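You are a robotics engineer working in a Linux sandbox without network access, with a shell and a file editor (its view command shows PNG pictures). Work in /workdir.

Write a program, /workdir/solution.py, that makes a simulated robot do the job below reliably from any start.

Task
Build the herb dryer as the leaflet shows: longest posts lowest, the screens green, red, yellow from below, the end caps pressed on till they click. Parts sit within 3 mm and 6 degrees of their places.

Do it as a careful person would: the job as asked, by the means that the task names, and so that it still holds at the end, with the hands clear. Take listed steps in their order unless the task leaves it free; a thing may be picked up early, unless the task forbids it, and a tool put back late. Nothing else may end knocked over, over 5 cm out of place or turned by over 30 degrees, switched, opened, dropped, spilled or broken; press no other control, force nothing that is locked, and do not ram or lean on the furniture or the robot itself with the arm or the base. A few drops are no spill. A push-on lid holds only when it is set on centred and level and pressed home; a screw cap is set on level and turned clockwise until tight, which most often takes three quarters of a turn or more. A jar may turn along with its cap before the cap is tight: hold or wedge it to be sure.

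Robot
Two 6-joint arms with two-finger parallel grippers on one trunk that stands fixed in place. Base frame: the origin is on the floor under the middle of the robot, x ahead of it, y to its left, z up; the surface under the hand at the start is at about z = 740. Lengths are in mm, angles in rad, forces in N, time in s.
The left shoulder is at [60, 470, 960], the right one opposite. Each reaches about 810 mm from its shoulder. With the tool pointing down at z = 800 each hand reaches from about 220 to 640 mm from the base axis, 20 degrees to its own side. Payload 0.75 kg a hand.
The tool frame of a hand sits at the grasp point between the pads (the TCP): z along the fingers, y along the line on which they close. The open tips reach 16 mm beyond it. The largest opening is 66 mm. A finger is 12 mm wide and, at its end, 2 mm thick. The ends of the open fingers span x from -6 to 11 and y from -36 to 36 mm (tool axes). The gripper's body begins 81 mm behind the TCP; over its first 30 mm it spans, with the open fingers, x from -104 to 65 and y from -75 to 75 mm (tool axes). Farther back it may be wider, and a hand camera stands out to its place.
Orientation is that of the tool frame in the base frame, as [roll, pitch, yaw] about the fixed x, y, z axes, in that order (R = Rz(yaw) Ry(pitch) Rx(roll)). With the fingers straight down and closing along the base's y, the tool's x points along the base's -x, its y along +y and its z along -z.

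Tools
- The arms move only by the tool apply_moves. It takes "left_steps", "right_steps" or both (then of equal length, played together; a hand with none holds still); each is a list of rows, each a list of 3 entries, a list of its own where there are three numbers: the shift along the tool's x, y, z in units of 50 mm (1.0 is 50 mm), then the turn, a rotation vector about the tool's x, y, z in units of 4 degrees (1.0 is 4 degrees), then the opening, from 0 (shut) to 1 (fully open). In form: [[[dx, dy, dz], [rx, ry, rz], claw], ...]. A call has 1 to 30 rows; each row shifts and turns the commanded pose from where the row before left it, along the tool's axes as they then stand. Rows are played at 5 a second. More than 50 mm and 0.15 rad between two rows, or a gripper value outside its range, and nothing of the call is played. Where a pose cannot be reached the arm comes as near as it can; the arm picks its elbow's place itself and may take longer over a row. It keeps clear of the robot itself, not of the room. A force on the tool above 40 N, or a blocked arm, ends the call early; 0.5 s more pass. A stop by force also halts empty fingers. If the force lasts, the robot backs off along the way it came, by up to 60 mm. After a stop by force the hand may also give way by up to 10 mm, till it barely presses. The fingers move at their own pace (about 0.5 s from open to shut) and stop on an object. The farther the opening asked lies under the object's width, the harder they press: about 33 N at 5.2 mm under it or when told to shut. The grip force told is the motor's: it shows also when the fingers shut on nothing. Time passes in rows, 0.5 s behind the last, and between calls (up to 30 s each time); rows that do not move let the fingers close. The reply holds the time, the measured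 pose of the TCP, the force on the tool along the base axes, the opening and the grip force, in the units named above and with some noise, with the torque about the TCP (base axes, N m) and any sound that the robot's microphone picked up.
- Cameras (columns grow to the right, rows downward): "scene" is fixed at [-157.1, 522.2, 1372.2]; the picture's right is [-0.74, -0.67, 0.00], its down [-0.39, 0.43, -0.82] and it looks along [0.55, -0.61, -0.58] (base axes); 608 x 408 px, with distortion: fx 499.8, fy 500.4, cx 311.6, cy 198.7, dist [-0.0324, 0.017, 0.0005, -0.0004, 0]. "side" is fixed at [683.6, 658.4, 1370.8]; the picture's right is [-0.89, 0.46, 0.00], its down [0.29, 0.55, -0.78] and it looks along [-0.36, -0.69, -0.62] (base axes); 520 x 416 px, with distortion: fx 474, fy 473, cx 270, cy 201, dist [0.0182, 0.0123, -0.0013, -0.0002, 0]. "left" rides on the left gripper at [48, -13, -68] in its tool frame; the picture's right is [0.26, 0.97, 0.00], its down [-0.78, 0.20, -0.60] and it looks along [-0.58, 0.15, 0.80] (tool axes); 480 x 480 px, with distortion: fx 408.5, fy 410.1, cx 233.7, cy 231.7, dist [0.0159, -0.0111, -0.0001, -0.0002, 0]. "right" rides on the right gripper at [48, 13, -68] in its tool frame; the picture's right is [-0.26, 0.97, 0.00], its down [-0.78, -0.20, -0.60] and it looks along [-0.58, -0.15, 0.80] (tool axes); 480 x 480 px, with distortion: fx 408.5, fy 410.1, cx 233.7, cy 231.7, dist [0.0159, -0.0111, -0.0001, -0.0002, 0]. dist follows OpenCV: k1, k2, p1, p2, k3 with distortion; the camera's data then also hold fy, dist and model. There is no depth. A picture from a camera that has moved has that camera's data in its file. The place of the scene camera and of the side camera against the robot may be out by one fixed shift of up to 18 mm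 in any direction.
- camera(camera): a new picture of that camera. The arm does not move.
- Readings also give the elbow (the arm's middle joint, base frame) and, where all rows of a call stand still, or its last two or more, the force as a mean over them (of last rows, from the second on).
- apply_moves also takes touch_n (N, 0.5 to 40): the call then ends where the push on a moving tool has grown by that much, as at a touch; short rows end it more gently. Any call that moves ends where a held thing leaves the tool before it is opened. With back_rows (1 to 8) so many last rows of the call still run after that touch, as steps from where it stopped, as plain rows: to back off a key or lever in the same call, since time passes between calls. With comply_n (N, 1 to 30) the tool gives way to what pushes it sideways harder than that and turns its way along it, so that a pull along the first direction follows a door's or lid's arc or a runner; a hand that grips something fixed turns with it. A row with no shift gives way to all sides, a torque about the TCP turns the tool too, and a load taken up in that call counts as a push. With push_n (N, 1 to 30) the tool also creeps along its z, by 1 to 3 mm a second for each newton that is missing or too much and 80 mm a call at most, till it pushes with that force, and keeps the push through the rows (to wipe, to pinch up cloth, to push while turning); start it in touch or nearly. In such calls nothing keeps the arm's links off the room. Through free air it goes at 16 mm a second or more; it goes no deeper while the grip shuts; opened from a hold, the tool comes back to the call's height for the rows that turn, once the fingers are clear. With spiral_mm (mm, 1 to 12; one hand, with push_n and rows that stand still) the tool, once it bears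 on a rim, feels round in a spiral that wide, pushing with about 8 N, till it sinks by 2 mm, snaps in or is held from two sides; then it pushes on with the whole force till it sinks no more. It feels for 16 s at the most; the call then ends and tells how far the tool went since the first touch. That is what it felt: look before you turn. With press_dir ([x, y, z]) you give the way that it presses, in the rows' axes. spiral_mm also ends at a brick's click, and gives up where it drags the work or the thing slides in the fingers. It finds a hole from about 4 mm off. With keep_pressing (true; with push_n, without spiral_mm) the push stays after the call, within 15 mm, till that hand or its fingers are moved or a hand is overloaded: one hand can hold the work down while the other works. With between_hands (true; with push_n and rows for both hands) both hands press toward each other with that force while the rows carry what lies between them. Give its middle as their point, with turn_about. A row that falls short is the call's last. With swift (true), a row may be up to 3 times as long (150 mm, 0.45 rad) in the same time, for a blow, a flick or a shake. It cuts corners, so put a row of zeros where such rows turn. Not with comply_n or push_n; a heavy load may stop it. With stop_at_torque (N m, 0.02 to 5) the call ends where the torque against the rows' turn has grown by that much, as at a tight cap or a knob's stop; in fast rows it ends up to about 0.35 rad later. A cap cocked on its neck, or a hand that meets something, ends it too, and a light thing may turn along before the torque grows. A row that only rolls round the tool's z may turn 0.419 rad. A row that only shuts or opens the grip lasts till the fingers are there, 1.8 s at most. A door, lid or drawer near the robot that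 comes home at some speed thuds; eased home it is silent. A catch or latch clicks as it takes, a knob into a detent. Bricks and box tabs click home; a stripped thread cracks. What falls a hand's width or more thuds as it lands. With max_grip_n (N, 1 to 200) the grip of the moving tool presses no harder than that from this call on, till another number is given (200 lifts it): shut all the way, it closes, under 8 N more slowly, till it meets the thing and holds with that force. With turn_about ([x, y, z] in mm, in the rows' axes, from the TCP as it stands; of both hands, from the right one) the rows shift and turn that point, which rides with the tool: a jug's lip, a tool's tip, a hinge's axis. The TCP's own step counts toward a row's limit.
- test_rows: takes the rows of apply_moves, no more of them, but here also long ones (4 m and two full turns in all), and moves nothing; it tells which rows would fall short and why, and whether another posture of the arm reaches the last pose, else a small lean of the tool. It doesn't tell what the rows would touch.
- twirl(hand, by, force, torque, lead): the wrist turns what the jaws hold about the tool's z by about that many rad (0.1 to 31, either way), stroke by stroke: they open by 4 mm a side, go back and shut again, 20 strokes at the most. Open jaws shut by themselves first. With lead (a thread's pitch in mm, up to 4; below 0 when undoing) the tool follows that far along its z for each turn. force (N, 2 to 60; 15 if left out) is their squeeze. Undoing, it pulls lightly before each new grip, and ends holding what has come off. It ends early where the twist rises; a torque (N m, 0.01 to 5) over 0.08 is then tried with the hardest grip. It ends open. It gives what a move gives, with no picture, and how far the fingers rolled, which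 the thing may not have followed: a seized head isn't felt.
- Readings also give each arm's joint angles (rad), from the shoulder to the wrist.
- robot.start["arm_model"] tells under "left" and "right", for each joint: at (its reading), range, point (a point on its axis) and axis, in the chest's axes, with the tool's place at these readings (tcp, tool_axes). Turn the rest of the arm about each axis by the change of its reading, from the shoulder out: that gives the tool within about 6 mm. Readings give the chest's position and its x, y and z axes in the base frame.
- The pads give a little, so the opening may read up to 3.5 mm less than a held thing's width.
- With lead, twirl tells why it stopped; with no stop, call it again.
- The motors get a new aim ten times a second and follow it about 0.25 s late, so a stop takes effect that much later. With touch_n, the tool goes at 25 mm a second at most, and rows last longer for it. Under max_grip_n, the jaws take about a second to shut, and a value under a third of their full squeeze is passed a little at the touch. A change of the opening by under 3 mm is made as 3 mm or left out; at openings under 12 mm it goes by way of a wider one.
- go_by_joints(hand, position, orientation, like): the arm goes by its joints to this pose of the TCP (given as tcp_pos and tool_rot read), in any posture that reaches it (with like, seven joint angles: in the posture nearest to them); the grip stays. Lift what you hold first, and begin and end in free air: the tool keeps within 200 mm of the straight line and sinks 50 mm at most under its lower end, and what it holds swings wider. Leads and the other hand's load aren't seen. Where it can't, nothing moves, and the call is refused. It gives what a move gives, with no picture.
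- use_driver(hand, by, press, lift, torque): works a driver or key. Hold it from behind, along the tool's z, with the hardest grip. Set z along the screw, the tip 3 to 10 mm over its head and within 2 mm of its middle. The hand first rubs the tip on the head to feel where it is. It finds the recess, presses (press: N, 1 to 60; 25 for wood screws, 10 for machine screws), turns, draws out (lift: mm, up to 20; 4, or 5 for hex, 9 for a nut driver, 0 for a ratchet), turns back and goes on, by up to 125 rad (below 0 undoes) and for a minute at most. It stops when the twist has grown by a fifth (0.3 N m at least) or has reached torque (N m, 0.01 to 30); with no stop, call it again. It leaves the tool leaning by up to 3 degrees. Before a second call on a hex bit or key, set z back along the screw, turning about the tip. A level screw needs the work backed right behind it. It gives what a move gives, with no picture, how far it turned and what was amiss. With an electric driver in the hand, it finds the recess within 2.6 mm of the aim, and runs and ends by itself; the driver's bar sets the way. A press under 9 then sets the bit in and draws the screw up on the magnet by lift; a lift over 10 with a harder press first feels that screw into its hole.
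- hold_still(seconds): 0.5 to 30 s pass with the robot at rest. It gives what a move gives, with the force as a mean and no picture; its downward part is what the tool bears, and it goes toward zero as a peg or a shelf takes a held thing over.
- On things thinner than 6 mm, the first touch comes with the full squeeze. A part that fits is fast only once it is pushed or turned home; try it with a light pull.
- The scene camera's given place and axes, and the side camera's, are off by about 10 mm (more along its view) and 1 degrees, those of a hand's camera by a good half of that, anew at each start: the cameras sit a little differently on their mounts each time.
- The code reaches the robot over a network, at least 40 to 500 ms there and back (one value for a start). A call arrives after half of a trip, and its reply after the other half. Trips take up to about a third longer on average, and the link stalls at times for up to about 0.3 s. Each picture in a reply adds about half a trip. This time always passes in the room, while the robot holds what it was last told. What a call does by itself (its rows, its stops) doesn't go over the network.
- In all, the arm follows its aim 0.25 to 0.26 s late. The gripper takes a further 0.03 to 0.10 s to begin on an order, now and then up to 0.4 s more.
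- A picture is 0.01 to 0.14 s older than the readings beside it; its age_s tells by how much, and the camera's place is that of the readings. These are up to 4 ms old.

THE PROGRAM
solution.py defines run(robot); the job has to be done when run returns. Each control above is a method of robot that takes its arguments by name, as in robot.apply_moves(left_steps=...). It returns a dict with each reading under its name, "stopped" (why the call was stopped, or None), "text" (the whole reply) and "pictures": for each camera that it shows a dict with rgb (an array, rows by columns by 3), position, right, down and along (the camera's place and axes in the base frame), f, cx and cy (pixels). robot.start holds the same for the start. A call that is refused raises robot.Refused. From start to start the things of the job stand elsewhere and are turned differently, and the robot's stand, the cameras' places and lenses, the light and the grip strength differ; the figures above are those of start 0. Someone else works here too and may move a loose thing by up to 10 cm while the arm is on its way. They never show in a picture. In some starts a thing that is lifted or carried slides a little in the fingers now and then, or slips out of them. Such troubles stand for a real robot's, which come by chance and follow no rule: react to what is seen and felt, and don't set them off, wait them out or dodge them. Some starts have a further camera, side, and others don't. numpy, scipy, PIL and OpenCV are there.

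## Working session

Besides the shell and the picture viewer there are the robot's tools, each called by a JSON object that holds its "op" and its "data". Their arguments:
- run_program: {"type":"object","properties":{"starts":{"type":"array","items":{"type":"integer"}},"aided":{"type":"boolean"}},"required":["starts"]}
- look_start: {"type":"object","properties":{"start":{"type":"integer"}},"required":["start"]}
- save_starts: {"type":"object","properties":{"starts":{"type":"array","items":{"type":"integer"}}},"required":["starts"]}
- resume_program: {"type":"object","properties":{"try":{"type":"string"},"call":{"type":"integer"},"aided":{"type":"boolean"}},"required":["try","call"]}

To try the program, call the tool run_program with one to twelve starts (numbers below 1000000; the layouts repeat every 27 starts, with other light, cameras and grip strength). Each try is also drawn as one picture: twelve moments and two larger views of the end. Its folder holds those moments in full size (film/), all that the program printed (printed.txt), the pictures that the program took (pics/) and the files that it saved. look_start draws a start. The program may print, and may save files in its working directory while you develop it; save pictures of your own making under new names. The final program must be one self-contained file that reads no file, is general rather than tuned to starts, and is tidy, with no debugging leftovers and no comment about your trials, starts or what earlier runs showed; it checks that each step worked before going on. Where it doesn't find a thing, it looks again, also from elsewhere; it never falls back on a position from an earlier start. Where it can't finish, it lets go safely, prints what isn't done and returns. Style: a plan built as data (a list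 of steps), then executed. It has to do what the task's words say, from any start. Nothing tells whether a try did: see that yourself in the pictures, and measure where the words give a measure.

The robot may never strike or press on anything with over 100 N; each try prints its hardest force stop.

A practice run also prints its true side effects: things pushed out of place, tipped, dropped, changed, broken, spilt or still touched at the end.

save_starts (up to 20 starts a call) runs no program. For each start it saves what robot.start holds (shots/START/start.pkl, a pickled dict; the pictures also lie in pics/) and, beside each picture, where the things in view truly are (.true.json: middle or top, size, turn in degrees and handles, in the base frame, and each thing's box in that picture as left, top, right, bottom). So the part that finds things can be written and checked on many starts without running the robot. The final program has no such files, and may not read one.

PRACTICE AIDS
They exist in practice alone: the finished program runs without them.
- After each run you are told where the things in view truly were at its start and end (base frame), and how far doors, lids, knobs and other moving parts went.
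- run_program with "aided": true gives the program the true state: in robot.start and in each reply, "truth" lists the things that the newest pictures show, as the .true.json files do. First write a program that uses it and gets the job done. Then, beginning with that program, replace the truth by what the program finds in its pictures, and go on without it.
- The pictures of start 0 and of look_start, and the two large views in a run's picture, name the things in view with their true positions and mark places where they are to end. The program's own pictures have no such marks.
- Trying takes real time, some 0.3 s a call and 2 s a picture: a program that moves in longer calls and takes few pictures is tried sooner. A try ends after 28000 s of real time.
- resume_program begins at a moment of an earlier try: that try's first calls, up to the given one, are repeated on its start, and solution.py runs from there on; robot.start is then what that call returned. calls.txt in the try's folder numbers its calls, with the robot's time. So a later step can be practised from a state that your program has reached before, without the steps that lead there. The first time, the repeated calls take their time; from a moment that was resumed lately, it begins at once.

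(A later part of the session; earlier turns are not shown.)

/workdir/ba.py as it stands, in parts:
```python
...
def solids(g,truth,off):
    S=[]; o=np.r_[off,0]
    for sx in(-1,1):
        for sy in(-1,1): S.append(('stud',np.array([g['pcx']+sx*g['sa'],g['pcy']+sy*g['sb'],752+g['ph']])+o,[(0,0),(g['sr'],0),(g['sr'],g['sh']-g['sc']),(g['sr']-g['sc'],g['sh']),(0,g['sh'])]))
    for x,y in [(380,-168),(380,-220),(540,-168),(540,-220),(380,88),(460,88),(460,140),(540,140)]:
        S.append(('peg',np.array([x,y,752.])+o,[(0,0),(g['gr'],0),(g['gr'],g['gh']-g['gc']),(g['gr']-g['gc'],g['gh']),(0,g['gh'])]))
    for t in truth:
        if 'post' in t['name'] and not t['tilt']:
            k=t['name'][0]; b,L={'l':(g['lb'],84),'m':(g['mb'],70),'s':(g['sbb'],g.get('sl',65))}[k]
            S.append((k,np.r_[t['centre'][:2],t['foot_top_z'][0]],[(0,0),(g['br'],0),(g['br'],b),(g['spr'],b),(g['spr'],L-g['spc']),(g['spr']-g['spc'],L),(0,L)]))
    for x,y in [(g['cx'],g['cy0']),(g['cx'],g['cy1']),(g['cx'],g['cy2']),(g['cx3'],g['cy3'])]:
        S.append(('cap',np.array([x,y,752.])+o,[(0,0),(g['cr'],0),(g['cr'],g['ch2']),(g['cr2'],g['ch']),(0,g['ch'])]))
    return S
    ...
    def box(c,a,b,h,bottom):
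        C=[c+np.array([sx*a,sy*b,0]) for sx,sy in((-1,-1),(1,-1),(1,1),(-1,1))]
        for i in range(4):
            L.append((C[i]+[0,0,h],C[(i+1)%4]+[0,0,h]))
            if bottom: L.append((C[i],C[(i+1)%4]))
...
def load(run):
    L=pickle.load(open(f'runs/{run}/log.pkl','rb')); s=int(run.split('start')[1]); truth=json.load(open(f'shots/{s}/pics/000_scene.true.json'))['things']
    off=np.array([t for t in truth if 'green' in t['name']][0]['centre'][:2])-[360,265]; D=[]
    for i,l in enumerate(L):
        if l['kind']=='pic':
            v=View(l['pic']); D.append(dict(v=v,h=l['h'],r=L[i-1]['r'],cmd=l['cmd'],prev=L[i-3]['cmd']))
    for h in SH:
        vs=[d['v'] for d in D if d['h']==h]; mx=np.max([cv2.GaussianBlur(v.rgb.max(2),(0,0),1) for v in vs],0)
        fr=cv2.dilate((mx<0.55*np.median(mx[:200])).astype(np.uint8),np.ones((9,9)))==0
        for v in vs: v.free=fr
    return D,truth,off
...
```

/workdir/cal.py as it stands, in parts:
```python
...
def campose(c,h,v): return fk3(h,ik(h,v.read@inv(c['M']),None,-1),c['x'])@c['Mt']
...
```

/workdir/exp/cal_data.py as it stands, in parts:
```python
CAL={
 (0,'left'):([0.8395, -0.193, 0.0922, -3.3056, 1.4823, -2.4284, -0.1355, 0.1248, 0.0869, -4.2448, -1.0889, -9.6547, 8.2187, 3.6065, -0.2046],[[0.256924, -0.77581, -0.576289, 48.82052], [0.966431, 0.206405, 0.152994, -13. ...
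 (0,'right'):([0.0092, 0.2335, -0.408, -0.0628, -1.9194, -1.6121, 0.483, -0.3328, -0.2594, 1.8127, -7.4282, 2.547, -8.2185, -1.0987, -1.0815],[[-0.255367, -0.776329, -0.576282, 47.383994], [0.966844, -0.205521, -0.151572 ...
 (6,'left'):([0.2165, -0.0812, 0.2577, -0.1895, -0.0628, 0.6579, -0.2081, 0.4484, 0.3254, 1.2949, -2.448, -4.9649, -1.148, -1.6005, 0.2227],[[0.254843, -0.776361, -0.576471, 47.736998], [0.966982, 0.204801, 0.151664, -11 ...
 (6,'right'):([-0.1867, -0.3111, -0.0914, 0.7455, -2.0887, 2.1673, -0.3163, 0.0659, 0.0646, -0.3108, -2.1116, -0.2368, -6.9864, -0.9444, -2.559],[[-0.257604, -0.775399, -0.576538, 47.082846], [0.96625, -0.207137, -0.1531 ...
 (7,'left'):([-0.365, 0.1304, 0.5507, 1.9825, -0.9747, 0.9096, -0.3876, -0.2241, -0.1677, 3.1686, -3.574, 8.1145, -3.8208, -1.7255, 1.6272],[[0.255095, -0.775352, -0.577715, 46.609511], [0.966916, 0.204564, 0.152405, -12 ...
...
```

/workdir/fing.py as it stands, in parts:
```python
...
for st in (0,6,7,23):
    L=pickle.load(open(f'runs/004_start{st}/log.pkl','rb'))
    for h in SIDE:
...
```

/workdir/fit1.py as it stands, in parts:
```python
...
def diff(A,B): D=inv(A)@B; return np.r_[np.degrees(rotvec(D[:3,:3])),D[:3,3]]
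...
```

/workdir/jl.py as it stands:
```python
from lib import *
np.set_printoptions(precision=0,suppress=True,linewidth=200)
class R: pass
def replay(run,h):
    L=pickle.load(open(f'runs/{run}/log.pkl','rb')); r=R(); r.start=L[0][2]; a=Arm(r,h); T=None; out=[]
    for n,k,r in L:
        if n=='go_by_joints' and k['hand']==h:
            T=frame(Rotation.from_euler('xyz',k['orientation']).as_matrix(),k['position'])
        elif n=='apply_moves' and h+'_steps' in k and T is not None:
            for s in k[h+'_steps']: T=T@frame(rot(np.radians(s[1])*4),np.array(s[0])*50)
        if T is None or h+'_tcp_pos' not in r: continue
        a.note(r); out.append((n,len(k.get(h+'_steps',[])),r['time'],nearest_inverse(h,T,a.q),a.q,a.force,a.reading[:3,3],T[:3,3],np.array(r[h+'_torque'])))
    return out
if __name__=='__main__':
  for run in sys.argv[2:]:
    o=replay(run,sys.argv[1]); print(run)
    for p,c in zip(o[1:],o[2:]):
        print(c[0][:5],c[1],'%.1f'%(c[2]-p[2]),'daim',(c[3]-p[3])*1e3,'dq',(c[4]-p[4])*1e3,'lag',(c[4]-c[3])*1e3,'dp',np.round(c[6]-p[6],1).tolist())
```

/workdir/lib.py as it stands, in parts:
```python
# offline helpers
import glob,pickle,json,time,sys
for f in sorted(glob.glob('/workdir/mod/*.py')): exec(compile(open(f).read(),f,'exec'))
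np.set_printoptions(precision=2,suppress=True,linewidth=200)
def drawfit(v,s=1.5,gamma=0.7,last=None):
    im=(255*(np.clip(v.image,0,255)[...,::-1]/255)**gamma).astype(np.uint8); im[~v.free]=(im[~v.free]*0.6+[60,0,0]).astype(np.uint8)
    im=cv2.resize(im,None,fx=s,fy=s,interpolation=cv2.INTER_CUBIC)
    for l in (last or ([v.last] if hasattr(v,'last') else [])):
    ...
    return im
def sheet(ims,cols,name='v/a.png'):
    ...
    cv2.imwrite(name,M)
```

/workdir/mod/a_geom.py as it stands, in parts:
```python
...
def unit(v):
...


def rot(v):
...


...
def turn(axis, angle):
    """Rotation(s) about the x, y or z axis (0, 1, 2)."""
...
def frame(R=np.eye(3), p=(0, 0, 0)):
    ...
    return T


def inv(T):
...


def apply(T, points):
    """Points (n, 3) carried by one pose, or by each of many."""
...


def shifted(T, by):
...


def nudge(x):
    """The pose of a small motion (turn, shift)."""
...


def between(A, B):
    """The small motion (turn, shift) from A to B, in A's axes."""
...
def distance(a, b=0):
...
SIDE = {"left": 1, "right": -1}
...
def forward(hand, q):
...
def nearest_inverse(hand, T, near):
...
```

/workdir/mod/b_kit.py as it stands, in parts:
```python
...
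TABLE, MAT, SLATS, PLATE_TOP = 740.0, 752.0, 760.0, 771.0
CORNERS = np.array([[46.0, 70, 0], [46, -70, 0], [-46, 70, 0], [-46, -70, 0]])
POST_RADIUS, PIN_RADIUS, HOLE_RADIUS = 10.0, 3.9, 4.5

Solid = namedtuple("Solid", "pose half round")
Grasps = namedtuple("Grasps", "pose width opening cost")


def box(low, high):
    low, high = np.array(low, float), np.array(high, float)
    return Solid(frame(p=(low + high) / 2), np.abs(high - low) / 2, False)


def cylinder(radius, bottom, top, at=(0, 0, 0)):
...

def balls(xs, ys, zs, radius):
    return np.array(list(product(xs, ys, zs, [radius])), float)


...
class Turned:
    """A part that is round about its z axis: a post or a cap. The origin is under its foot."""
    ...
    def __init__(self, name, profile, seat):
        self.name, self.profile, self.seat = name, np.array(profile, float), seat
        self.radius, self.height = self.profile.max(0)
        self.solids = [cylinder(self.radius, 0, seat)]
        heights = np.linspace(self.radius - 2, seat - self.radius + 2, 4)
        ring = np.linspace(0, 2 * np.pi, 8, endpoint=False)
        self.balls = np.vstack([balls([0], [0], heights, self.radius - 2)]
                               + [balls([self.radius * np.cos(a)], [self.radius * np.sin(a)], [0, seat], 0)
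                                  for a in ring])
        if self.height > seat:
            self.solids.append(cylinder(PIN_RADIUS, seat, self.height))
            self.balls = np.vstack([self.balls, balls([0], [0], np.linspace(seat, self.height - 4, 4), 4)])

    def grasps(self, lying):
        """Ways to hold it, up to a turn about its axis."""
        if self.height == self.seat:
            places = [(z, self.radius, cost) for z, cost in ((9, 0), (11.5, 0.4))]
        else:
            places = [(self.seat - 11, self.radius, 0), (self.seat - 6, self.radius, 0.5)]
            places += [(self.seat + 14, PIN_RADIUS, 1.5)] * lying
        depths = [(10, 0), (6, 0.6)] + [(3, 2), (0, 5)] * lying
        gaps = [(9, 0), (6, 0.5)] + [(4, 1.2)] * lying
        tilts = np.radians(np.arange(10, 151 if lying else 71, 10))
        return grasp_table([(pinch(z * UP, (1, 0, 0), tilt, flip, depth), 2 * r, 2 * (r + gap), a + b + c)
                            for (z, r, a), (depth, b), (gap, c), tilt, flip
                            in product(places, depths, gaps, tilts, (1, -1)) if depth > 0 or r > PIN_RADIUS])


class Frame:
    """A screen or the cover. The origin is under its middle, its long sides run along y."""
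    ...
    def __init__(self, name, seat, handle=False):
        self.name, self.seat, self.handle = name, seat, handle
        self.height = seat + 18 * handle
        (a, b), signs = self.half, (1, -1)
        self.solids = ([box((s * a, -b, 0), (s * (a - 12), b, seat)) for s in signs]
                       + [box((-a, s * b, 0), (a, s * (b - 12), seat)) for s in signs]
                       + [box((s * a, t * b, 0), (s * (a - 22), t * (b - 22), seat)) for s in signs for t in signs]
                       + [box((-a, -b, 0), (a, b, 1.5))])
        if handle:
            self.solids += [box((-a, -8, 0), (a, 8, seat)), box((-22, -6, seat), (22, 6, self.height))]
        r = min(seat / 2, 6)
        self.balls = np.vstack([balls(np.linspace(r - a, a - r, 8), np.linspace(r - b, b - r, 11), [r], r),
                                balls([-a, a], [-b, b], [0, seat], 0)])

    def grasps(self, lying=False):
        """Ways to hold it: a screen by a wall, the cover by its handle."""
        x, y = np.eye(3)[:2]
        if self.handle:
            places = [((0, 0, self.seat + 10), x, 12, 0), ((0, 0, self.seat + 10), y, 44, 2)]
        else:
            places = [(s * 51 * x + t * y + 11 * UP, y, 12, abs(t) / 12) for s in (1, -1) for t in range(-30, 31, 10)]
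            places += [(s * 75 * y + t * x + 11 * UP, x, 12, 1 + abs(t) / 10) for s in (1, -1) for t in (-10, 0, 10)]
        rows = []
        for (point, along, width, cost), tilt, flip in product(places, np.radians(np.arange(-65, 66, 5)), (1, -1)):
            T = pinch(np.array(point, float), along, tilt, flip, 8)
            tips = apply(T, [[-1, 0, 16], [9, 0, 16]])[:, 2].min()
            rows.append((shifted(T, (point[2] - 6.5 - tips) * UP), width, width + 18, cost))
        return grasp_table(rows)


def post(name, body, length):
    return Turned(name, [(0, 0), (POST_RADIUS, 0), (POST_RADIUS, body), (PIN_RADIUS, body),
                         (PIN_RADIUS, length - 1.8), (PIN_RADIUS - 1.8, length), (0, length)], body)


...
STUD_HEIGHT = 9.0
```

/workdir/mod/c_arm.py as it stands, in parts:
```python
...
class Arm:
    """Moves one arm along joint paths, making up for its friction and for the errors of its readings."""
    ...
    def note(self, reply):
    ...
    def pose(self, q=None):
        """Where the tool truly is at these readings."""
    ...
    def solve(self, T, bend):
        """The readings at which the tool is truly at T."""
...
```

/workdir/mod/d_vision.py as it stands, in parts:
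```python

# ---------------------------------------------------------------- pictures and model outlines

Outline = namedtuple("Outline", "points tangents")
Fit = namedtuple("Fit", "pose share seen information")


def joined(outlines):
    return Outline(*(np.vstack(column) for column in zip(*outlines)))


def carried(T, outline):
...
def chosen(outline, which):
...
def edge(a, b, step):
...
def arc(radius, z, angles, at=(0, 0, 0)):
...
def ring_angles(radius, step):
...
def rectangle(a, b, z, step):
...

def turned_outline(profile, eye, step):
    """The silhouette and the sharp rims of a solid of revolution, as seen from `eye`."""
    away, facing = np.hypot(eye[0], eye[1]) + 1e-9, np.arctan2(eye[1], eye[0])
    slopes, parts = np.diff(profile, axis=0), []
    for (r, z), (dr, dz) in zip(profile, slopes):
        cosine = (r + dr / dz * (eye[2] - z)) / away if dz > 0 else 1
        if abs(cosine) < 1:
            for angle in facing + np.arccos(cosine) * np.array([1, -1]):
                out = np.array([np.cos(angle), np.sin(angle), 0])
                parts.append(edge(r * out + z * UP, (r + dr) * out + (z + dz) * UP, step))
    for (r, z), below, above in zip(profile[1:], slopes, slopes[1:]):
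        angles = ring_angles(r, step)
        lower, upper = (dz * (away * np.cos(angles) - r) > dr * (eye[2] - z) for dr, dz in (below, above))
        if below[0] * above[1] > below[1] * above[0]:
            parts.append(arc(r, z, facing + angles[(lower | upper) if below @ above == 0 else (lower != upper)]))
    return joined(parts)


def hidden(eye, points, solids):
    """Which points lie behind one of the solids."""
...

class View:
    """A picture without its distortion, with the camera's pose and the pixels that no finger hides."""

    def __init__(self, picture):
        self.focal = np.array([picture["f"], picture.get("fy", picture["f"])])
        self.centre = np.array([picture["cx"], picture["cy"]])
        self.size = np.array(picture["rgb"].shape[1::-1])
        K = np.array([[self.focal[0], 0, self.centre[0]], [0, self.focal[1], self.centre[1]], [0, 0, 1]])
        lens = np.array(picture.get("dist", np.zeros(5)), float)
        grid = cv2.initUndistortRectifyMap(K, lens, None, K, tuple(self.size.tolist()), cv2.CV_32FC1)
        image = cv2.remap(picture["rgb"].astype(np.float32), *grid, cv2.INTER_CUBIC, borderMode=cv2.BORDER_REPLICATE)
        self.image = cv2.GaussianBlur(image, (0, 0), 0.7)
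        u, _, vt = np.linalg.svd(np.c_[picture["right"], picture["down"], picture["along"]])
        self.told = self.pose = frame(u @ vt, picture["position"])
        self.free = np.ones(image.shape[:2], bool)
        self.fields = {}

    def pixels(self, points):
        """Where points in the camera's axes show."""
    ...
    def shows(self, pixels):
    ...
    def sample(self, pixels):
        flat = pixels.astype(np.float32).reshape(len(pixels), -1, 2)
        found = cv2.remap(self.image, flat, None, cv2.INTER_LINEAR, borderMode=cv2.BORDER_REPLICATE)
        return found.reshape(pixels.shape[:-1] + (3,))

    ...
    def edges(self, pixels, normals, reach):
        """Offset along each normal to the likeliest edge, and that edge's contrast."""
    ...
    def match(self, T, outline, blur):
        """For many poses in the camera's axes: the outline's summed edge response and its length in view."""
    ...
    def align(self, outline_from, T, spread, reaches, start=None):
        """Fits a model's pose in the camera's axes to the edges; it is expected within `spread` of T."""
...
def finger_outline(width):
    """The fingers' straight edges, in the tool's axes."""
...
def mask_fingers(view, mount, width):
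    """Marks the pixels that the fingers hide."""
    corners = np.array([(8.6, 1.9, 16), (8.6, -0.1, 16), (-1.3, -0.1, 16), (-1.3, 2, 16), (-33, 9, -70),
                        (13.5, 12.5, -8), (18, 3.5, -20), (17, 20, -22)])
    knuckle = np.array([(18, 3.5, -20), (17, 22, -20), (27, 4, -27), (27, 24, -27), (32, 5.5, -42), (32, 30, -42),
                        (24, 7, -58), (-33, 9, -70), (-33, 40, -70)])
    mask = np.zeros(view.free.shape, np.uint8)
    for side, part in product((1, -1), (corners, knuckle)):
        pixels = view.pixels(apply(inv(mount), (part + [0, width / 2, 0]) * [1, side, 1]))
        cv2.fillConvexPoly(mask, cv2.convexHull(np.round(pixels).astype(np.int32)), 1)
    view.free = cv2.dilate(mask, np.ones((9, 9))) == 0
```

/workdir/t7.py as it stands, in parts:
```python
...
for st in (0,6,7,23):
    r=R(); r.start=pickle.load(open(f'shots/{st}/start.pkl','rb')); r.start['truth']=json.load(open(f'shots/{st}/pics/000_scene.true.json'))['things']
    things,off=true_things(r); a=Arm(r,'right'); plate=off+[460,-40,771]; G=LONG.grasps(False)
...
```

View /workdir/v/a.png

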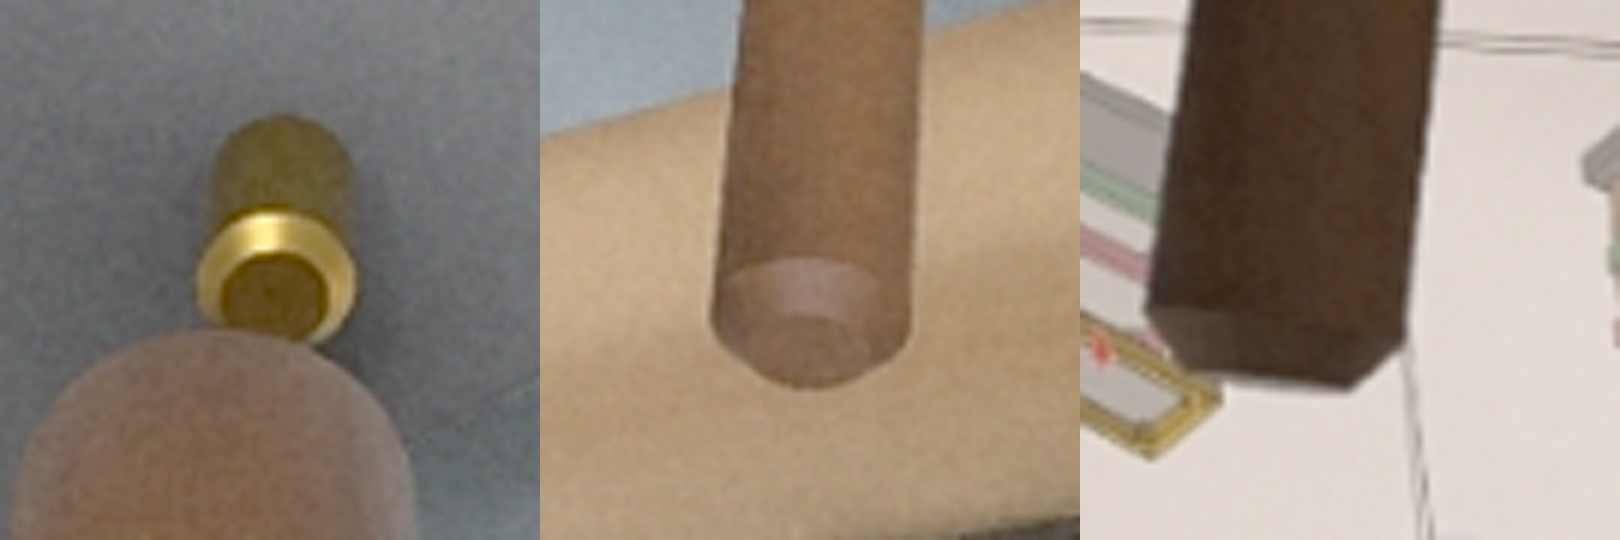

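```bash
cd /workdir; cat > geo.py <<'E'
# joint fit of kit geometry; camera poses free per picture
from lib import *
import ba
P=pickle.load(open('p2.pkl','rb')) if False else None
cal=pickle.load(open('cal.pkl','rb')); import cal as calm, vis0
g=dict(pcx=460.,pcy=-40,pa=65,pb=90,pz=771.5,sa=46,sb=70,sr=4.,sh=10,sc=1.3,lb=55,mb=41,sbb=27,lL=84,mL=70,sL=65,pr=4.,pc=1.5,br=10.,cr=10.5,cr2=8.1,ch=19,ch2=13,fa=57,fb=81,fz=778,ha=46,hb=70,hr=4.5,mat=752,bias=0.)
def scene(g,truth,off,eye,lay=None):
    o=np.r_[off,0]; parts=[]; S=[]; c=np.array([g['pcx'],g['pcy'],0])+o; L=[]
    for sx,sy in product((1,-1),(1,-1)): L.append((c+[sx*g['sa'],sy*g['sb'],g['pz']],[(0,0),(g['sr'],0),(g['sr'],g['sh']-g['sc']),(g['sr']-g['sc'],g['sh']),(0,g['sh'])]))
    for t in truth:
        if 'post' in t['name'] and not t['tilt']:
            k=t['name'][0]; b,H=g[{'l':'lb','m':'mb','s':'sbb'}[k]],g[k+'L']
            L.append((np.r_[t['centre'][:2],t['foot_top_z'][0]],[(0,0),(g['br'],0),(g['br'],b),(g['pr'],b),(g['pr'],H-g['pc']),(g['pr']-g['pc'],H),(0,H)]))
    for y in (-118,-66,-14): L.append((o+[330,y,752],[(0,0),(g['cr'],0),(g['cr'],g['ch2']),(g['cr2'],g['ch']),(0,g['ch'])]))
    R=[(c,g['pa'],g['pb'],g['pz']),(c,g['pa'],g['pb'],g['mat'])]; S=[box(c+[-g['pa'],-g['pb'],752],c+[g['pa'],g['pb'],g['pz']])]
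    for t in truth:
        if 'screen' in t['name']:
            f=np.r_[t['centre'][:2],0]; R.append((f,g['fa'],g['fb'],g['fz'])); S.append(box(f+[-57,-81,760],f+[57,81,777.5]))
    if lay is None:
        lay=[]
        for at,pr in L:
            pr=np.array(pr,float); ol=turned_outline(pr,eye-at,1.8); r=np.hypot(*ol.points[:,:2].T); rz=np.c_[r,ol.points[:,2]]
            d=np.diff(pr,axis=0); t=np.clip(((rz[:,None]-pr[:-1])*d).sum(2)/(d*d).sum(1),0,1); i=distance(pr[:-1]+t[...,None]*d,rz[:,None]).argmin(1)
            lay.append((i,t[np.arange(len(i)),i],ol.points[:,:2]/r[:,None],ol.tangents))
            S+=[cylinder(min(a[0],b[0]),a[1],b[1],at) for a,b in zip(pr,pr[1:]) if b[1]>a[1]]
    for (at,pr),(i,t,u,tg) in zip(L,lay):
        pr=np.array(pr,float); rz=pr[i]+t[:,None]*(pr[i+1]-pr[i]); parts.append(Outline(np.c_[u*rz[:,:1],rz[:,1]]+at,tg))
    for c,a,b,z in R:
        cs=[(a,b,z),(-a,b,z),(-a,-b,z),(a,-b,z)]
        parts+=[carried(frame(p=c),edge(p,q,distance(p,q)/30)) for p,q in zip(cs,cs[1:]+cs[:1])]
    for c,a,b,z in R[2:]:
        parts+=[arc(g['hr'],z,ring_angles(4.5,2.5),c+[sx*g['ha'],sy*g['hb'],0]) for sx,sy in product((1,-1),(1,-1))]
    return joined(parts),lay,S
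D=[]
for st in (0,6,7,23):
    run=f'004_start{st}'; L=pickle.load(open(f'runs/{run}/log.pkl','rb')); truth=json.load(open(f'shots/{st}/pics/000_scene.true.json'))['things']
    off=np.array([t for t in truth if 'green' in t['name']][0]['centre'][:2])-[360,265]
    for l in [l for l in L if l['kind']=='pic'][::2]:
        v=View(l['pic']); c=cal[run,l['h']]; v.pose=calm.campose(c,l['h'],vis0.View(l['pic'])); mask_fingers(v,c['Mt'],66); D.append((v,truth,off,v.pose))
keys=[k for k in g if k!='bias']
for reach in (4,3,2,2):
    H=np.zeros((len(keys),)*2); b=np.zeros(len(keys)); keep=[]
    for v,truth,off,C0 in D:
        eye=v.pose[:3,3]; o,lay,S=scene(g,truth,off,eye); ok=~hidden(eye,o.points,S); oc=carried(inv(v.pose),o); uv=v.pixels(oc.points); ok&=v.shows(uv)&(oc.points[:,2]>40)
        oc=chosen(oc,ok); uv=uv[ok]; way=v.pixels(oc.points+.01*oc.tangents)-uv; n=unit(way[:,::-1]*[1,-1]); e,c=v.edges(uv,n,reach); w=np.minimum(c/6,1)**2/(1+(e/(.25*reach))**2)*np.minimum(distance(way)*100*oc.points[:,2]/410,1)
        s=n*v.focal/oc.points[:,2:]; gr=np.c_[s,-(s*oc.points[:,:2]).sum(1)/oc.points[:,2]]; Jc=-np.c_[np.cross(oc.points,gr),gr]
        Jg=np.array([(((scene({**g,k:g[k]+1e-3},truth,off,eye,lay)[0].points-o.points)[ok]@v.pose[:3,:3])*gr).sum(1)/1e-3 for k in keys]).T
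        Hc=Jc.T@(w[:,None]*Jc)+np.diag([1/.003**2]*3+[1]*3)*.1; X=Jc.T@(w[:,None]*Jg); bc=Jc.T@(w*e)
        H+=Jg.T@(w[:,None]*Jg)-X.T@np.linalg.solve(Hc,X); b+=Jg.T@(w*e)-X.T@np.linalg.solve(Hc,bc); keep.append((Hc,X,bc))
    d=np.linalg.solve(H+np.eye(len(keys)),b)
    for k,x in zip(keys,d): g[k]+=x*1.3
    for (v,*_),(Hc,X,bc) in zip(D,keep): v.pose=v.pose@nudge(np.linalg.solve(Hc,bc-X@d))
    print({k:round(float(x),2) for k,x in g.items()})
E
time OMP_NUM_THREADS=1 python geo.py
```

```text
{'pcx': 460.07, 'pcy': -40.02, 'pa': 64.74, 'pb': 89.62, 'pz': 770.72, 'sa': 46.03, 'sb': 70.05, 'sr': 3.57, 'sh': 10.02, 'sc': 0.62, 'lb': 55.15, 'mb': 41.09, 'sbb': 27.09, 'lL': 83.37, 'mL': 69.36, 'sL': 64.22, 'pr': 3.85, 'pc': 1.4, 'br': 9.8, 'cr': 10.3, 'cr2': 8.12, 'ch': 18.18, 'ch2': 12.85, 'fa': 57.0, 'fb': 81.04, 'fz': 777.38, 'ha': 46.02, 'hb': 70.0, 'hr': 4.23, 'mat': 752.13, 'bias': 0.0}
{'pcx': 460.06, 'pcy': -39.97, 'pa': 64.78, 'pb': 89.62, 'pz': 770.81, 'sa': 46.04, 'sb': 70.06, 'sr': 3.59, 'sh': 10.15, 'sc': 0.73, 'lb': 55.23, 'mb': 41.2, 'sbb': 27.17, 'lL': 83.42, 'mL': 69.43, 'sL': 64.33, 'pr': 3.87, 'pc': 1.35, 'br': 9.81, 'cr': 10.3, 'cr2': 8.15, 'ch': 18.3, 'ch2': 12.91, 'fa': 56.98, 'fb': 81.09, 'fz': 777.45, 'ha': 46.05, 'hb': 69.92, 'hr': 4.22, 'mat': 752.18, 'bias': 0.0}
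{'pcx': 460.05, 'pcy': -39.96, 'pa': 64.77, 'pb': 89.61, 'pz': 770.81, 'sa': 46.04, 'sb': 70.06, 'sr': 3.62, 'sh': 10.66, 'sc': 1.23, 'lb': 55.21, 'mb': 41.2, 'sbb': 27.15, 'lL': 83.44, 'mL': 69.5, 'sL': 64.36, 'pr': 3.88, 'pc': 1.38, 'br': 9.81, 'cr': 10.3, 'cr2': 8.14, 'ch': 18.3, 'ch2': 12.94, 'fa': 56.96, 'fb': 81.14, 'fz': 777.47, 'ha': 46.05, 'hb': 69.94, 'hr': 4.21, 'mat': 752.22, 'bias': 0.0}
{'pcx': 460.04, 'pcy': -39.95, 'pa': 64.77, 'pb': 89.6, 'pz': 770.81, 'sa': 46.04, 'sb': 70.06, 'sr': 3.64, 'sh': 10.84, 'sc': 1.42, 'lb': 55.21, 'mb': 41.2, 'sbb': 27.14, 'lL': 83.45, 'mL': 69.51, 'sL': 64.36, 'pr': 3.88, 'pc': 1.38, 'br': 9.81, 'cr': 10.3, 'cr2': 8.13, 'ch': 18.3, 'ch2': 12.95, 'fa': 56.96, 'fb': 81.15, 'fz': 777.47, 'ha': 46.05, 'hb': 69.95, 'hr': 4.21, 'mat': 752.23, 'bias': 0.0}
real	0m30.818s
user	0m30.703s
sys	0m0.416s
```

```bash
cd /workdir; sed -e "s/sh=10,sc=1.3/sh=11,sc=1.5/; s/sr=4\./sr=3.8/; s/lL=84,mL=70,sL=65/lL=83.5,mL=69.5,sL=64.5/; s/pz=771.5/pz=771/; s/ch=19/ch=18.5/;s/fz=778/fz=777.5/; s/for reach in (4,3,2,2)/for reach in (3,2,2)/" geo.py > geo2.py
python - <<'E'
s=open('geo2.py').read()
s=s.replace("D=[]\n","""D=[]
GAM=float(sys.argv[1])
def edges(self, pixels, normals, reach):
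        steps = np.arange(-reach - 2, reach + 2.01, 0.5)
        across = pixels[:, None] + steps[:, None] * normals[:, None]
        along = normals[:, None, ::-1] * [-1, 1]
        profile = sum(self.sample(across + k * along) for k in (-1, 0, 1)) / 3
        slope, steps = distance(profile[:, 3:], profile[:, :-3]) / 1.5, (steps[3:] + steps[:-3]) / 2
        peaks = (slope[:, 1:-1] >= slope[:, :-2]) & (slope[:, 1:-1] > slope[:, 2:])
        merit = peaks * np.sqrt(slope[:, 1:-1]) * np.exp(-0.5 * (steps[1:-1] / (0.8 * reach + 0.5)) ** 2)
        rows, best = np.arange(len(pixels)), merit.argmax(1) + 1
        before, peak, after = (slope[rows, best + k] for k in (-1, 0, 1))
        finer = np.clip(0.5 * (before - after) / np.minimum(before - 2 * peak + after, -1e-6), -0.5, 0.5)
        lev=(profile[rows,best+1]+profile[rows,best+2])/2
        scale=GAM*(lev.mean(1)/255+1e-4)**((GAM-1)/GAM)
        return steps[best] + 0.5 * finer, peak * peaks[rows, best - 1]/scale
View.edges=edges
""",1).replace("v=View(l['pic'])","v=View({**l['pic'],'rgb':255*(l['pic']['rgb']/255.)**GAM})")
open('geo2.py','w').write(s)
E
(OMP_NUM_THREADS=1 python geo2.py 1.6 | tail -1)& OMP_NUM_THREADS=1 python geo2.py 2.2 | tail -1; wait
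```

```text
{'pcx': 460.04, 'pcy': -39.97, 'pa': 64.76, 'pb': 89.59, 'pz': 770.93, 'sa': 46.05, 'sb': 70.06, 'sr': 3.73, 'sh': 10.91, 'sc': 1.54, 'lb': 55.27, 'mb': 41.23, 'sbb': 27.23, 'lL': 83.54, 'mL': 69.52, 'sL': 64.51, 'pr': 3.93, 'pc': 1.47, 'br': 9.87, 'cr': 10.34, 'cr2': 8.1, 'ch': 18.43, 'ch2': 12.98, 'fa': 56.94, 'fb': 81.07, 'fz': 777.56, 'ha': 46.04, 'hb': 69.95, 'hr': 4.34, 'mat': 752.12, 'bias': 0.0}
{'pcx': 460.03, 'pcy': -39.97, 'pa': 64.74, 'pb': 89.56, 'pz': 771.05, 'sa': 46.06, 'sb': 70.04, 'sr': 3.8, 'sh': 10.98, 'sc': 1.73, 'lb': 55.34, 'mb': 41.28, 'sbb': 27.32, 'lL': 83.62, 'mL': 69.54, 'sL': 64.65, 'pr': 3.98, 'pc': 1.54, 'br': 9.93, 'cr': 10.38, 'cr2': 8.06, 'ch': 18.55, 'ch2': 13.01, 'fa': 56.89, 'fb': 80.99, 'fz': 777.64, 'ha': 46.03, 'hb': 69.96, 'hr': 4.45, 'mat': 752.02, 'bias': 0.0}
```

```bash
cd /workdir
python - <<'E'
import re
v=open('mod/d_vision.py').read()
head,rest=v.split('class View:')
head=head.replace('pictures and model outlines','solids and outlines').replace('Fit = namedtuple("Fit", "pose share seen information")\n','Solid = namedtuple("Solid", "pose half round")\n')
k=open('mod/b_kit.py').read()
sol=k[k.index('def box('):k.index('def balls(')]
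k=k.replace(sol,'').replace('Solid = namedtuple("Solid", "pose half round")\n','')
head=head.replace('def joined(',sol+'def joined(')
open('mod/a_shapes.py','w').write(head.rstrip()+'\n')
rest='\n\n# ---------------------------------------------------------------- pictures\n\nFit = namedtuple("Fit", "pose share seen information")\nGAMMA = 2.2\n\n\nclass View:'+rest
rest=rest.replace('''        image = cv2.remap(picture["rgb"].astype(np.float32), *grid, cv2.INTER_CUBIC, borderMode=cv2.BORDER_REPLICATE)
        self.image = cv2.GaussianBlur(image, (0, 0), 0.7)
''','''        light = cv2.remap((picture["rgb"].astype(np.float32) / 255) ** GAMMA, *grid, cv2.INTER_CUBIC,
                          borderMode=cv2.BORDER_REPLICATE)
        self.light = np.maximum(cv2.GaussianBlur(light, (0, 0), 0.7), 0)
        self.image = 255 * self.light ** (1 / GAMMA)
''').replace('np.ones(image.shape[:2], bool)','np.ones(light.shape[:2], bool)').replace('cv2.remap(self.image, flat','cv2.remap(self.light, flat')
rest=rest.replace('''        peaks = (slope[:, 1:-1] >= slope[:, :-2]) & (slope[:, 1:-1] > slope[:, 2:])
        merit = peaks * np.sqrt(slope[:, 1:-1]) * np.exp(-0.5 * (steps[1:-1] / (0.8 * reach + 0.5)) ** 2)
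''','''        peaks = (slope[:, 1:-1] >= slope[:, :-2]) & (slope[:, 1:-1] > slope[:, 2:])
        level = (profile[:, 4:-1] + profile[:, 1:-4]).mean(2) / 2 + 0.004
        contrast = peaks * slope[:, 1:-1] * 255 / GAMMA * level ** (1 / GAMMA - 1)
        merit = np.sqrt(contrast) * np.exp(-0.5 * (steps[1:-1] / (0.8 * reach + 0.5)) ** 2)
''').replace('peak * peaks[rows, best - 1]','contrast[rows, best - 1]').replace('-1e-6), -0.5','-1e-9), -0.5')
rest=rest.replace('''    knuckle = np.array([(18, 3.5, -20), (17, 22, -20), (27, 4, -27), (27, 24, -27), (32, 5.5, -42), (32, 30, -42),
                        (24, 7, -58), (-33, 9, -70), (-33, 40, -70)])''','''    knuckle = np.array([(18, 4, -22), (17, 19, -22), (24, 4.5, -29), (24, 19, -29), (29, 6, -42), (29, 22, -42),
                        (24, 7, -58), (-33, 9, -70), (-33, 40, -70)])''')
open('mod/d_vision.py','w').write(rest)
k=k.replace('POST_RADIUS, PIN_RADIUS, HOLE_RADIUS = 10.0, 3.9, 4.5','POST_RADIUS, PIN_RADIUS, HOLE_RADIUS, CHAMFER, STUD_HEIGHT = 10.0, 4.0, 4.5, 1.5, 11.0')
k=k.replace('''        self.solids = [cylinder(self.radius, 0, seat)]
''','''        self.solids = [cylinder(min(r, next_r), z, next_z)
                       for (r, z), (next_r, next_z) in zip(profile, profile[1:]) if next_z > z]
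''').replace('''            self.solids.append(cylinder(PIN_RADIUS, seat, self.height))
''','')
k=k.replace('''    def grasps(self, lying):
        """Ways to hold it, up''','''    def outline(self, eye):
        whole = turned_outline(self.profile, eye, np.clip(distance(eye) / 90, 1, 2.5))
        return chosen(whole, ~hidden(eye, whole.points, self.solids))

    def grasps(self, lying):
        """Ways to hold it, up''')
k=k.replace('''        if handle:
            self.solids += [box((-a, -8, 0), (a, 8, seat)), box((-22, -6, seat), (22, 6, self.height))]
''','''        lines = block_edges(a, b, 0, seat) + [arc(HOLE_RADIUS, seat, ring_angles(HOLE_RADIUS, 2), c) for c in CORNERS]
        for s, t in product(signs, signs):
            rim = np.array([(a - 12, 8 * handle), (a - 12, b - 22), (a - 22, b - 22), (a - 22, b - 12), (0, b - 12)])
            rim = np.c_[rim * [s, t], np.full(5, seat)]
            lines += [edge(p, q, 3) for p, q in zip(rim, rim[1:])]
        if handle:
            self.solids += [box((-a, -8, 0), (a, 8, seat)), box((-22, -6, seat), (22, 6, self.height))]
            lines += block_edges(22, 6, seat, self.height)
        self.lines = joined(lines)
''').replace('''    def grasps(self, lying=False):''','''    def outline(self, eye):
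        return chosen(self.lines, ~hidden(eye, self.lines.points, self.solids))

    def grasps(self, lying=False):''')
k=k[:k.index('def post(')]+'''class Plate:
    """The base plate with its studs. The origin is in the middle of its top."""
    name = "base plate"
    half = np.array([64.8, 89.6])
    stud = np.array([(0, 0), (3.8, 0), (3.8, STUD_HEIGHT - CHAMFER), (3.8 - CHAMFER, STUD_HEIGHT), (0, STUD_HEIGHT)])
    solids = ([box((*-half, MAT - PLATE_TOP), (*half, 0))] + [cylinder(3.8, 0, 9.5, c) for c in CORNERS])
    lines = joined(block_edges(*half, MAT - PLATE_TOP, 0))

    def outline(self, eye):
        whole = joined([self.lines] + [carried(frame(p=c), turned_outline(self.stud, eye - c, 1.2)) for c in CORNERS])
        return chosen(whole, ~hidden(eye, whole.points, self.solids))


def post(name, body, length):
    return Turned(name, [(0, 0), (POST_RADIUS, 0), (POST_RADIUS, body), (PIN_RADIUS, body),
                         (PIN_RADIUS, length - CHAMFER), (PIN_RADIUS - CHAMFER, length), (0, length)], body)


PLATE = Plate()
LONG, MEDIUM, SHORT = post("long post", 55.2, 83.6), post("medium post", 41.2, 69.6), post("short post", 27.2, 64.6)
CAP = Turned("end cap", [(0, 0), (10.45, 0), (10.45, 13), (8.1, 18.5), (0, 18.5)], 18.5)
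GREEN, RED, YELLOW = Frame("green screen", 17.7), Frame("red screen", 17.7), Frame("yellow screen", 17.7)
COVER = Frame("muslin cover", 9, handle=True)
'''
open('mod/b_kit.py','w').write(k)
s=open('mod/a_shapes.py').read()
s=s.replace('''def turned_outline(''','''def block_edges(a, b, bottom, top):
    upright = [edge((s * a, t * b, bottom), (s * a, t * b, top), 3) for s in (1, -1) for t in (1, -1)]
    return rectangle(a, b, top, 3) + rectangle(a, b, bottom, 5) + upright


def turned_outline(''')
open('mod/a_shapes.py','w').write(s)
E
cat > mod/d_xcalib.py <<'E'


# ---------------------------------------------------------------- the hand cameras

Sighting = namedtuple("Sighting", "q pose root")
CALIBRATION_SPREAD = np.array([0.06, 0.008, 0.008, 0.04, 0.04, 0.04, 40, 40, 15, 0.006, 0.006, 0.006, 6, 6, 6])


def grid(*ranges):
    """All combinations of the values from -limit to limit, for each (limit, step)."""
    axes = [np.arange(-int(limit / step), int(limit / step) + 1) * step for limit, step in ranges]
    return np.stack(np.meshgrid(*axes, indexing="ij"), -1).reshape(-1, len(axes))


def thinned(outline, count):
    return chosen(outline, np.linspace(0, len(outline.points) - 1, min(count, len(outline.points))).astype(int))


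def about(pivot, outline_from):
    """The same model with `pivot` as its origin."""
    return lambda eye: carried(inv(pivot), outline_from(apply(pivot, eye)))


def best_match(view, T, outline, blur):
    sums, lengths = view.match(T, outline, blur)
    return T[np.argmax(sums / (lengths + 0.3 * lengths.max() + 1e-6))]


def sighting(q, pose, information, noise):
    loosened = np.linalg.solve(np.eye(6) + information * np.repeat(noise, 3) ** 2, information)
    values, vectors = np.linalg.eigh((loosened + loosened.T) / 2)
    return Sighting(q, pose, np.sqrt(np.maximum(values, 0))[:, None] * vectors.T)


class Eye:
    """A hand camera. From its sightings of the fingers and the plate it calibrates itself and its arm."""

    def __init__(self, arm):
        self.arm = arm
        self.told_mount = self.mount = inv(arm.reading) @ View(arm.robot.start["pictures"][arm.hand]).told
        self.of_fingers, self.of_plate = [], []
        self.errors = np.zeros(15)

    def look(self):
        arm = self.arm
        arm.note(arm.robot.camera(camera=arm.hand))
        view = View(arm.reply["pictures"][arm.hand])
        view.q, view.width = arm.q, arm.width
        self.place(view)
        return view

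    def place(self, view):
        view.pose = self.arm.pose(view.q) @ self.mount
        mask_fingers(view, self.mount, view.width)

    def sight_fingers(self, view):
        """Finds the camera's place on the gripper from the edges of the open fingers."""
        view.free, view.fields = np.ones_like(view.free), {}
        outline = carried(inv(self.mount), finger_outline(view.width))
        start = np.eye(4)
        if not self.of_fingers:
            start = best_match(view, frame(p=grid((15, 0.8), (15, 0.8), (14, 2))), thinned(outline, 50), 3)
        fit = view.align(lambda eye: outline, np.eye(4), [0.008] * 3 + [8] * 3, (8, 6, 4, 3, 2, 2), start)
        if fit.share > 0.6:
            self.of_fingers.append(sighting(None, self.mount @ inv(fit.pose), fit.information, (0.001, 0.15)))
            self.calibrate()
        view.fields = {}
        self.place(view)

    def sight_plate(self, view, plate, start=None):
        """Finds the camera's pose from the plate; true if it showed well."""
        model = about(inv(plate) @ view.pose, PLATE.outline)
        if start is None:
            turns = frame(rot(grid((0.09, 0.006), (0.09, 0.006), (0.06, 0.02))))
            start = best_match(view, turns, thinned(model(np.zeros(3)), 120), 2.5)
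        fit = view.align(model, start, [0.08] * 3 + [30] * 3, (12, 10, 8, 6, 5, 4, 3, 2, 2))
        if fit.share < 0.6 or fit.seen < 100:
            return False
        self.of_plate.append(sighting(view.q, view.pose @ inv(fit.pose), fit.information, (0.0007, 0.2)))
        self.calibrate()
        return True

    def misses(self, errors):
        mount, misses = self.told_mount @ nudge(errors[9:]), [errors / CALIBRATION_SPREAD]
        misses += [s.root @ between(mount, s.pose) for s in self.of_fingers]
        if self.of_plate:
            q, poses, roots = (np.array(column) for column in zip(*self.of_plate))
            cameras = shifted(forward(self.arm.hand, q + errors[:6]), errors[6:9]) @ mount
            misses.append((roots @ between(cameras, poses)[..., None]).ravel())
        return np.concatenate(misses)

    def calibrate(self):
        for loss in ("linear", "soft_l1"):
            self.errors = least_squares(self.misses, self.errors, x_scale=CALIBRATION_SPREAD, loss=loss, f_scale=2).x
        self.arm.offsets, self.arm.base = self.errors[:6], self.errors[6:9]
        self.mount = self.told_mount @ nudge(self.errors[9:])


def find_plate(view):
    """The plate's pose in the camera's axes, or None."""
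    spots = grid((260, 6), (420, 6)) + [520, 0]
    spots = np.vstack([np.c_[spots, np.full(len(spots), PLATE_TOP + z)] for z in (-30, 0, 30)])
    spots = spots[view.shows(view.pixels(apply(inv(view.pose), spots)))]
    outline, found = joined(rectangle(*PLATE.half, 0, 22)), []
    for yaw in np.radians(np.arange(-90, 90, 6) if len(spots) else []):
        T = inv(view.pose) @ frame(turn(2, yaw), spots)
        sums, lengths = view.match(T, outline, 4)
        merits = sums / (lengths + 8)
        for _ in range(3):
            best = merits.argmax()
            found.append((merits[best], T[best]))
            merits[distance(spots[:, :2], spots[best, :2]) < 60] = -1
    found.sort(key=lambda candidate: -candidate[0])
    fits = [view.align(PLATE.outline, T, [0.08] * 3 + [30] * 3, (16, 14, 12, 10, 8, 6, 4, 3, 2, 2))
            for _, T in found[:8]]
    fits = [fit for fit in fits if fit.share > 0.65 and fit.seen > 130]
    return max(fits, key=lambda fit: fit.share).pose if fits else None
E
cat > tcal.py <<'E'
from lib import *
exec(open('exp/cal_data.py').read())
OFF={0:(0,0),6:(100,50),7:(0,-50),23:(50,-100)}
class R: pass
ims=[]
for st in (0,6,7,23):
    L=pickle.load(open(f'runs/004_start{st}/log.pkl','rb')); r=R(); r.start=pickle.load(open(f'shots/{st}/start.pkl','rb'))
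    plate=frame(p=np.r_[np.array(OFF[st])+[460,-40],771])
    for h in SIDE:
        a=Arm(r,h); e=Eye(a); idx=[i for i,l in enumerate(L) if l['kind']=='pic' and l['h']==h]; out=[]; t0=time.time()
        def get(i):
            v=View(L[i]['pic']); v.q=nearest_inverse(h,v.told@inv(np.array(CAL[st,h][1])),L[i]['cmd']); v.width=66; e.place(v); return v
        for n,i in enumerate(idx[::4]):
            v=get(i)
            if n<3: e.sight_fingers(v)
            if n==0:
                t1=time.time(); T=find_plate(v); out.append('find %.1fs'%(time.time()-t1)); ok=T is not None and e.sight_plate(v,plate,T@inv(plate)@v.pose)
            else: ok=e.sight_plate(v,plate)
            out.append(ok)
        x=np.array(CAL[st,h][0]); ref=lambda q:shifted(forward(h,q+np.radians(x[:6])),x[12:15])@np.array(CAL[st,h][2])
        Q=[a.solve(frame(turn(2,-.7*SIDE[h])@turn(1,np.radians(180-t))@np.eye(3),plate[:3,3]+[dx,70*SIDE[h],z]),1) for t,dx,z in ((45,46,40),(30,-46,40),(45,46,200))]
        print(st,h,out,len(e.of_fingers),'%.1fs'%(time.time()-t0),e.mount[:3,3],'rms %.2f'%np.std(e.misses(e.errors)),*[(lambda p:apply(a.pose(q)@e.mount,p)-apply(ref(q),p))([0,0,100]) for q in Q])
E
OMP_NUM_THREADS=1 python tcal.py
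```

```text
0 left ['find 0.5s', True, False, False, True, False, True, True] 3 1.4s [ 52.57 -18.41 -74.88] rms 12.14 [nan nan nan] [nan nan nan] [nan nan nan]
0 right ['find 0.5s', True, True, False, False, False, False, False] 3 1.1s [ 51.58  15.54 -61.04] rms 2.07 [nan nan nan] [nan nan nan] [nan nan nan]
6 left ['find 0.5s', True, False, True, False, True, False, False] 3 1.2s [ 52.81 -12.79 -70.57] rms 5.60 [nan nan nan] [nan nan nan] [nan nan nan]
6 right ['find 0.6s', True, True, True, True, True, False, True] 3 1.5s [ 49.23  11.58 -67.26] rms 6.37 [nan nan nan] [nan nan nan] [nan nan nan]
7 left ['find 0.6s', True, True, True, True, True, True, True] 3 1.4s [ 46.45  -9.84 -59.54] rms 1.26 [ 0.3  -0.52 -0.06] [ 0.07 -0.73  0.3 ] [-0.44 -0.25 -0.24]
7 right ['find 0.5s', True, False, False, False, False, False, False] 3 1.0s [ 49.33  12.44 -72.33] rms 2.06 [nan nan nan] [nan nan nan] [nan nan nan]
23 left ['find 0.5s', True, True, True, True, True, True, True] 3 1.3s [ 48.89  -9.4  -69.59] rms 0.87 [-0.57  0.9   0.59] [-0.23  0.25  0.66] [nan nan nan]
23 right ['find 0.5s', True, False, False, False, True, False, False] 3 1.3s [ 52.28  14.38 -71.81] rms 13.97 [nan nan nan] [ 227.89 -370.38  265.15] [ 273.16 -351.54  307.66]
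```

```bash
cd /workdir; cat > tcal2.py <<'E'
exec(open('tcal.py').read().split('ims=[]')[0]); ims=[]
for st,h in ((0,'right'),(7,'right'),(23,'right'),(0,'left')):
    L=pickle.load(open(f'runs/004_start{st}/log.pkl','rb')); r=R(); r.start=pickle.load(open(f'shots/{st}/start.pkl','rb'))
    plate=frame(p=np.r_[np.array(OFF[st])+[460,-40],771]); a=Arm(r,h); e=Eye(a); idx=[i for i,l in enumerate(L) if l['kind']=='pic' and l['h']==h]
    for n,i in enumerate(idx[::4][:2]):
        v=View(L[i]['pic']); v.q=nearest_inverse(h,v.told@inv(np.array(CAL[st,h][1])),L[i]['cmd']); v.width=66; e.place(v); e.sight_fingers(v)
        if n==0: T=find_plate(v); print(between(plate,v.pose@T)); ok=e.sight_plate(v,plate,T@inv(plate)@v.pose)
        else: ok=e.sight_plate(v,plate)
        ims.append(drawfit(v,.8)); print(ok,np.degrees(e.errors[:6]),e.errors[6:9],np.array(CAL[st,h][0])[[0,1,2,3,4,5,12,13,14]],np.sum(e.misses(e.errors)**2))
sheet(ims,4)
E
OMP_NUM_THREADS=1 python tcal2.py
```

```text
[ -0.     0.03  -0.02  64.01 267.24 -13.66]
True [-2.67 -0.08 -0.03 -4.07 -1.23  0.24] [ -97.1  -231.63   -0.46] [ 0.01  0.23 -0.41 -0.06 -1.92 -1.61 -8.22 -1.1  -1.08] 48.13826525666553
True [-3.6   0.25 -0.06 -3.02 -1.84 -1.76] [ -99.83 -229.4     2.22] [ 0.01  0.23 -0.41 -0.06 -1.92 -1.61 -8.22 -1.1  -1.08] 220.32876355487866
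[  -0.07   -0.13   -0.19  391.   -187.53  -73.34]
True [ 9.37 -0.22 -0.1   8.61  0.99 -0.56] [-275.5    17.1   145.13] [-0.5  -0.07  0.3   1.62  1.62 -4.01  7.64 -0.99  0.08] 166.33347870176263
False [ 9.38 -0.22 -0.1   8.63  1.   -0.56] [-275.33   17.05  145.11] [-0.5  -0.07  0.3   1.62  1.62 -4.01  7.64 -0.99  0.08] 166.45559706702625
[  -0.28   -0.81   -0.07  423.15  119.89 -141.07]
True [-23.15   0.05   0.16  40.71  39.8   -1.97] [  86.68 -117.86  288.06] [ 0.15  0.34 -0.39 -0.89 -0.89 -2.45 -4.56  0.85 -0.55] 1047.7443633310554
False [-23.14   0.05   0.16  40.72  39.81  -1.97] [  86.75 -117.91  288.04] [ 0.15  0.34 -0.39 -0.89 -0.89 -2.45 -4.56  0.85 -0.55] 1048.3204113209015
[   0.02   -0.08   -0.04 -121.12 -297.23  -24.5 ]
True [ 3.58  0.03  0.05 -3.75  2.66  1.24] [107.65 282.92   5.23] [ 0.84 -0.19  0.09 -3.31  1.48 -2.43  8.22  3.61 -0.2 ] 67.4625476184843
False [ 3.57  0.03  0.05 -3.75  2.68  1.25] [107.81 283.     5.25] [ 0.84 -0.19  0.09 -3.31  1.48 -2.43  8.22  3.61 -0.2 ] 67.6826457070488
```

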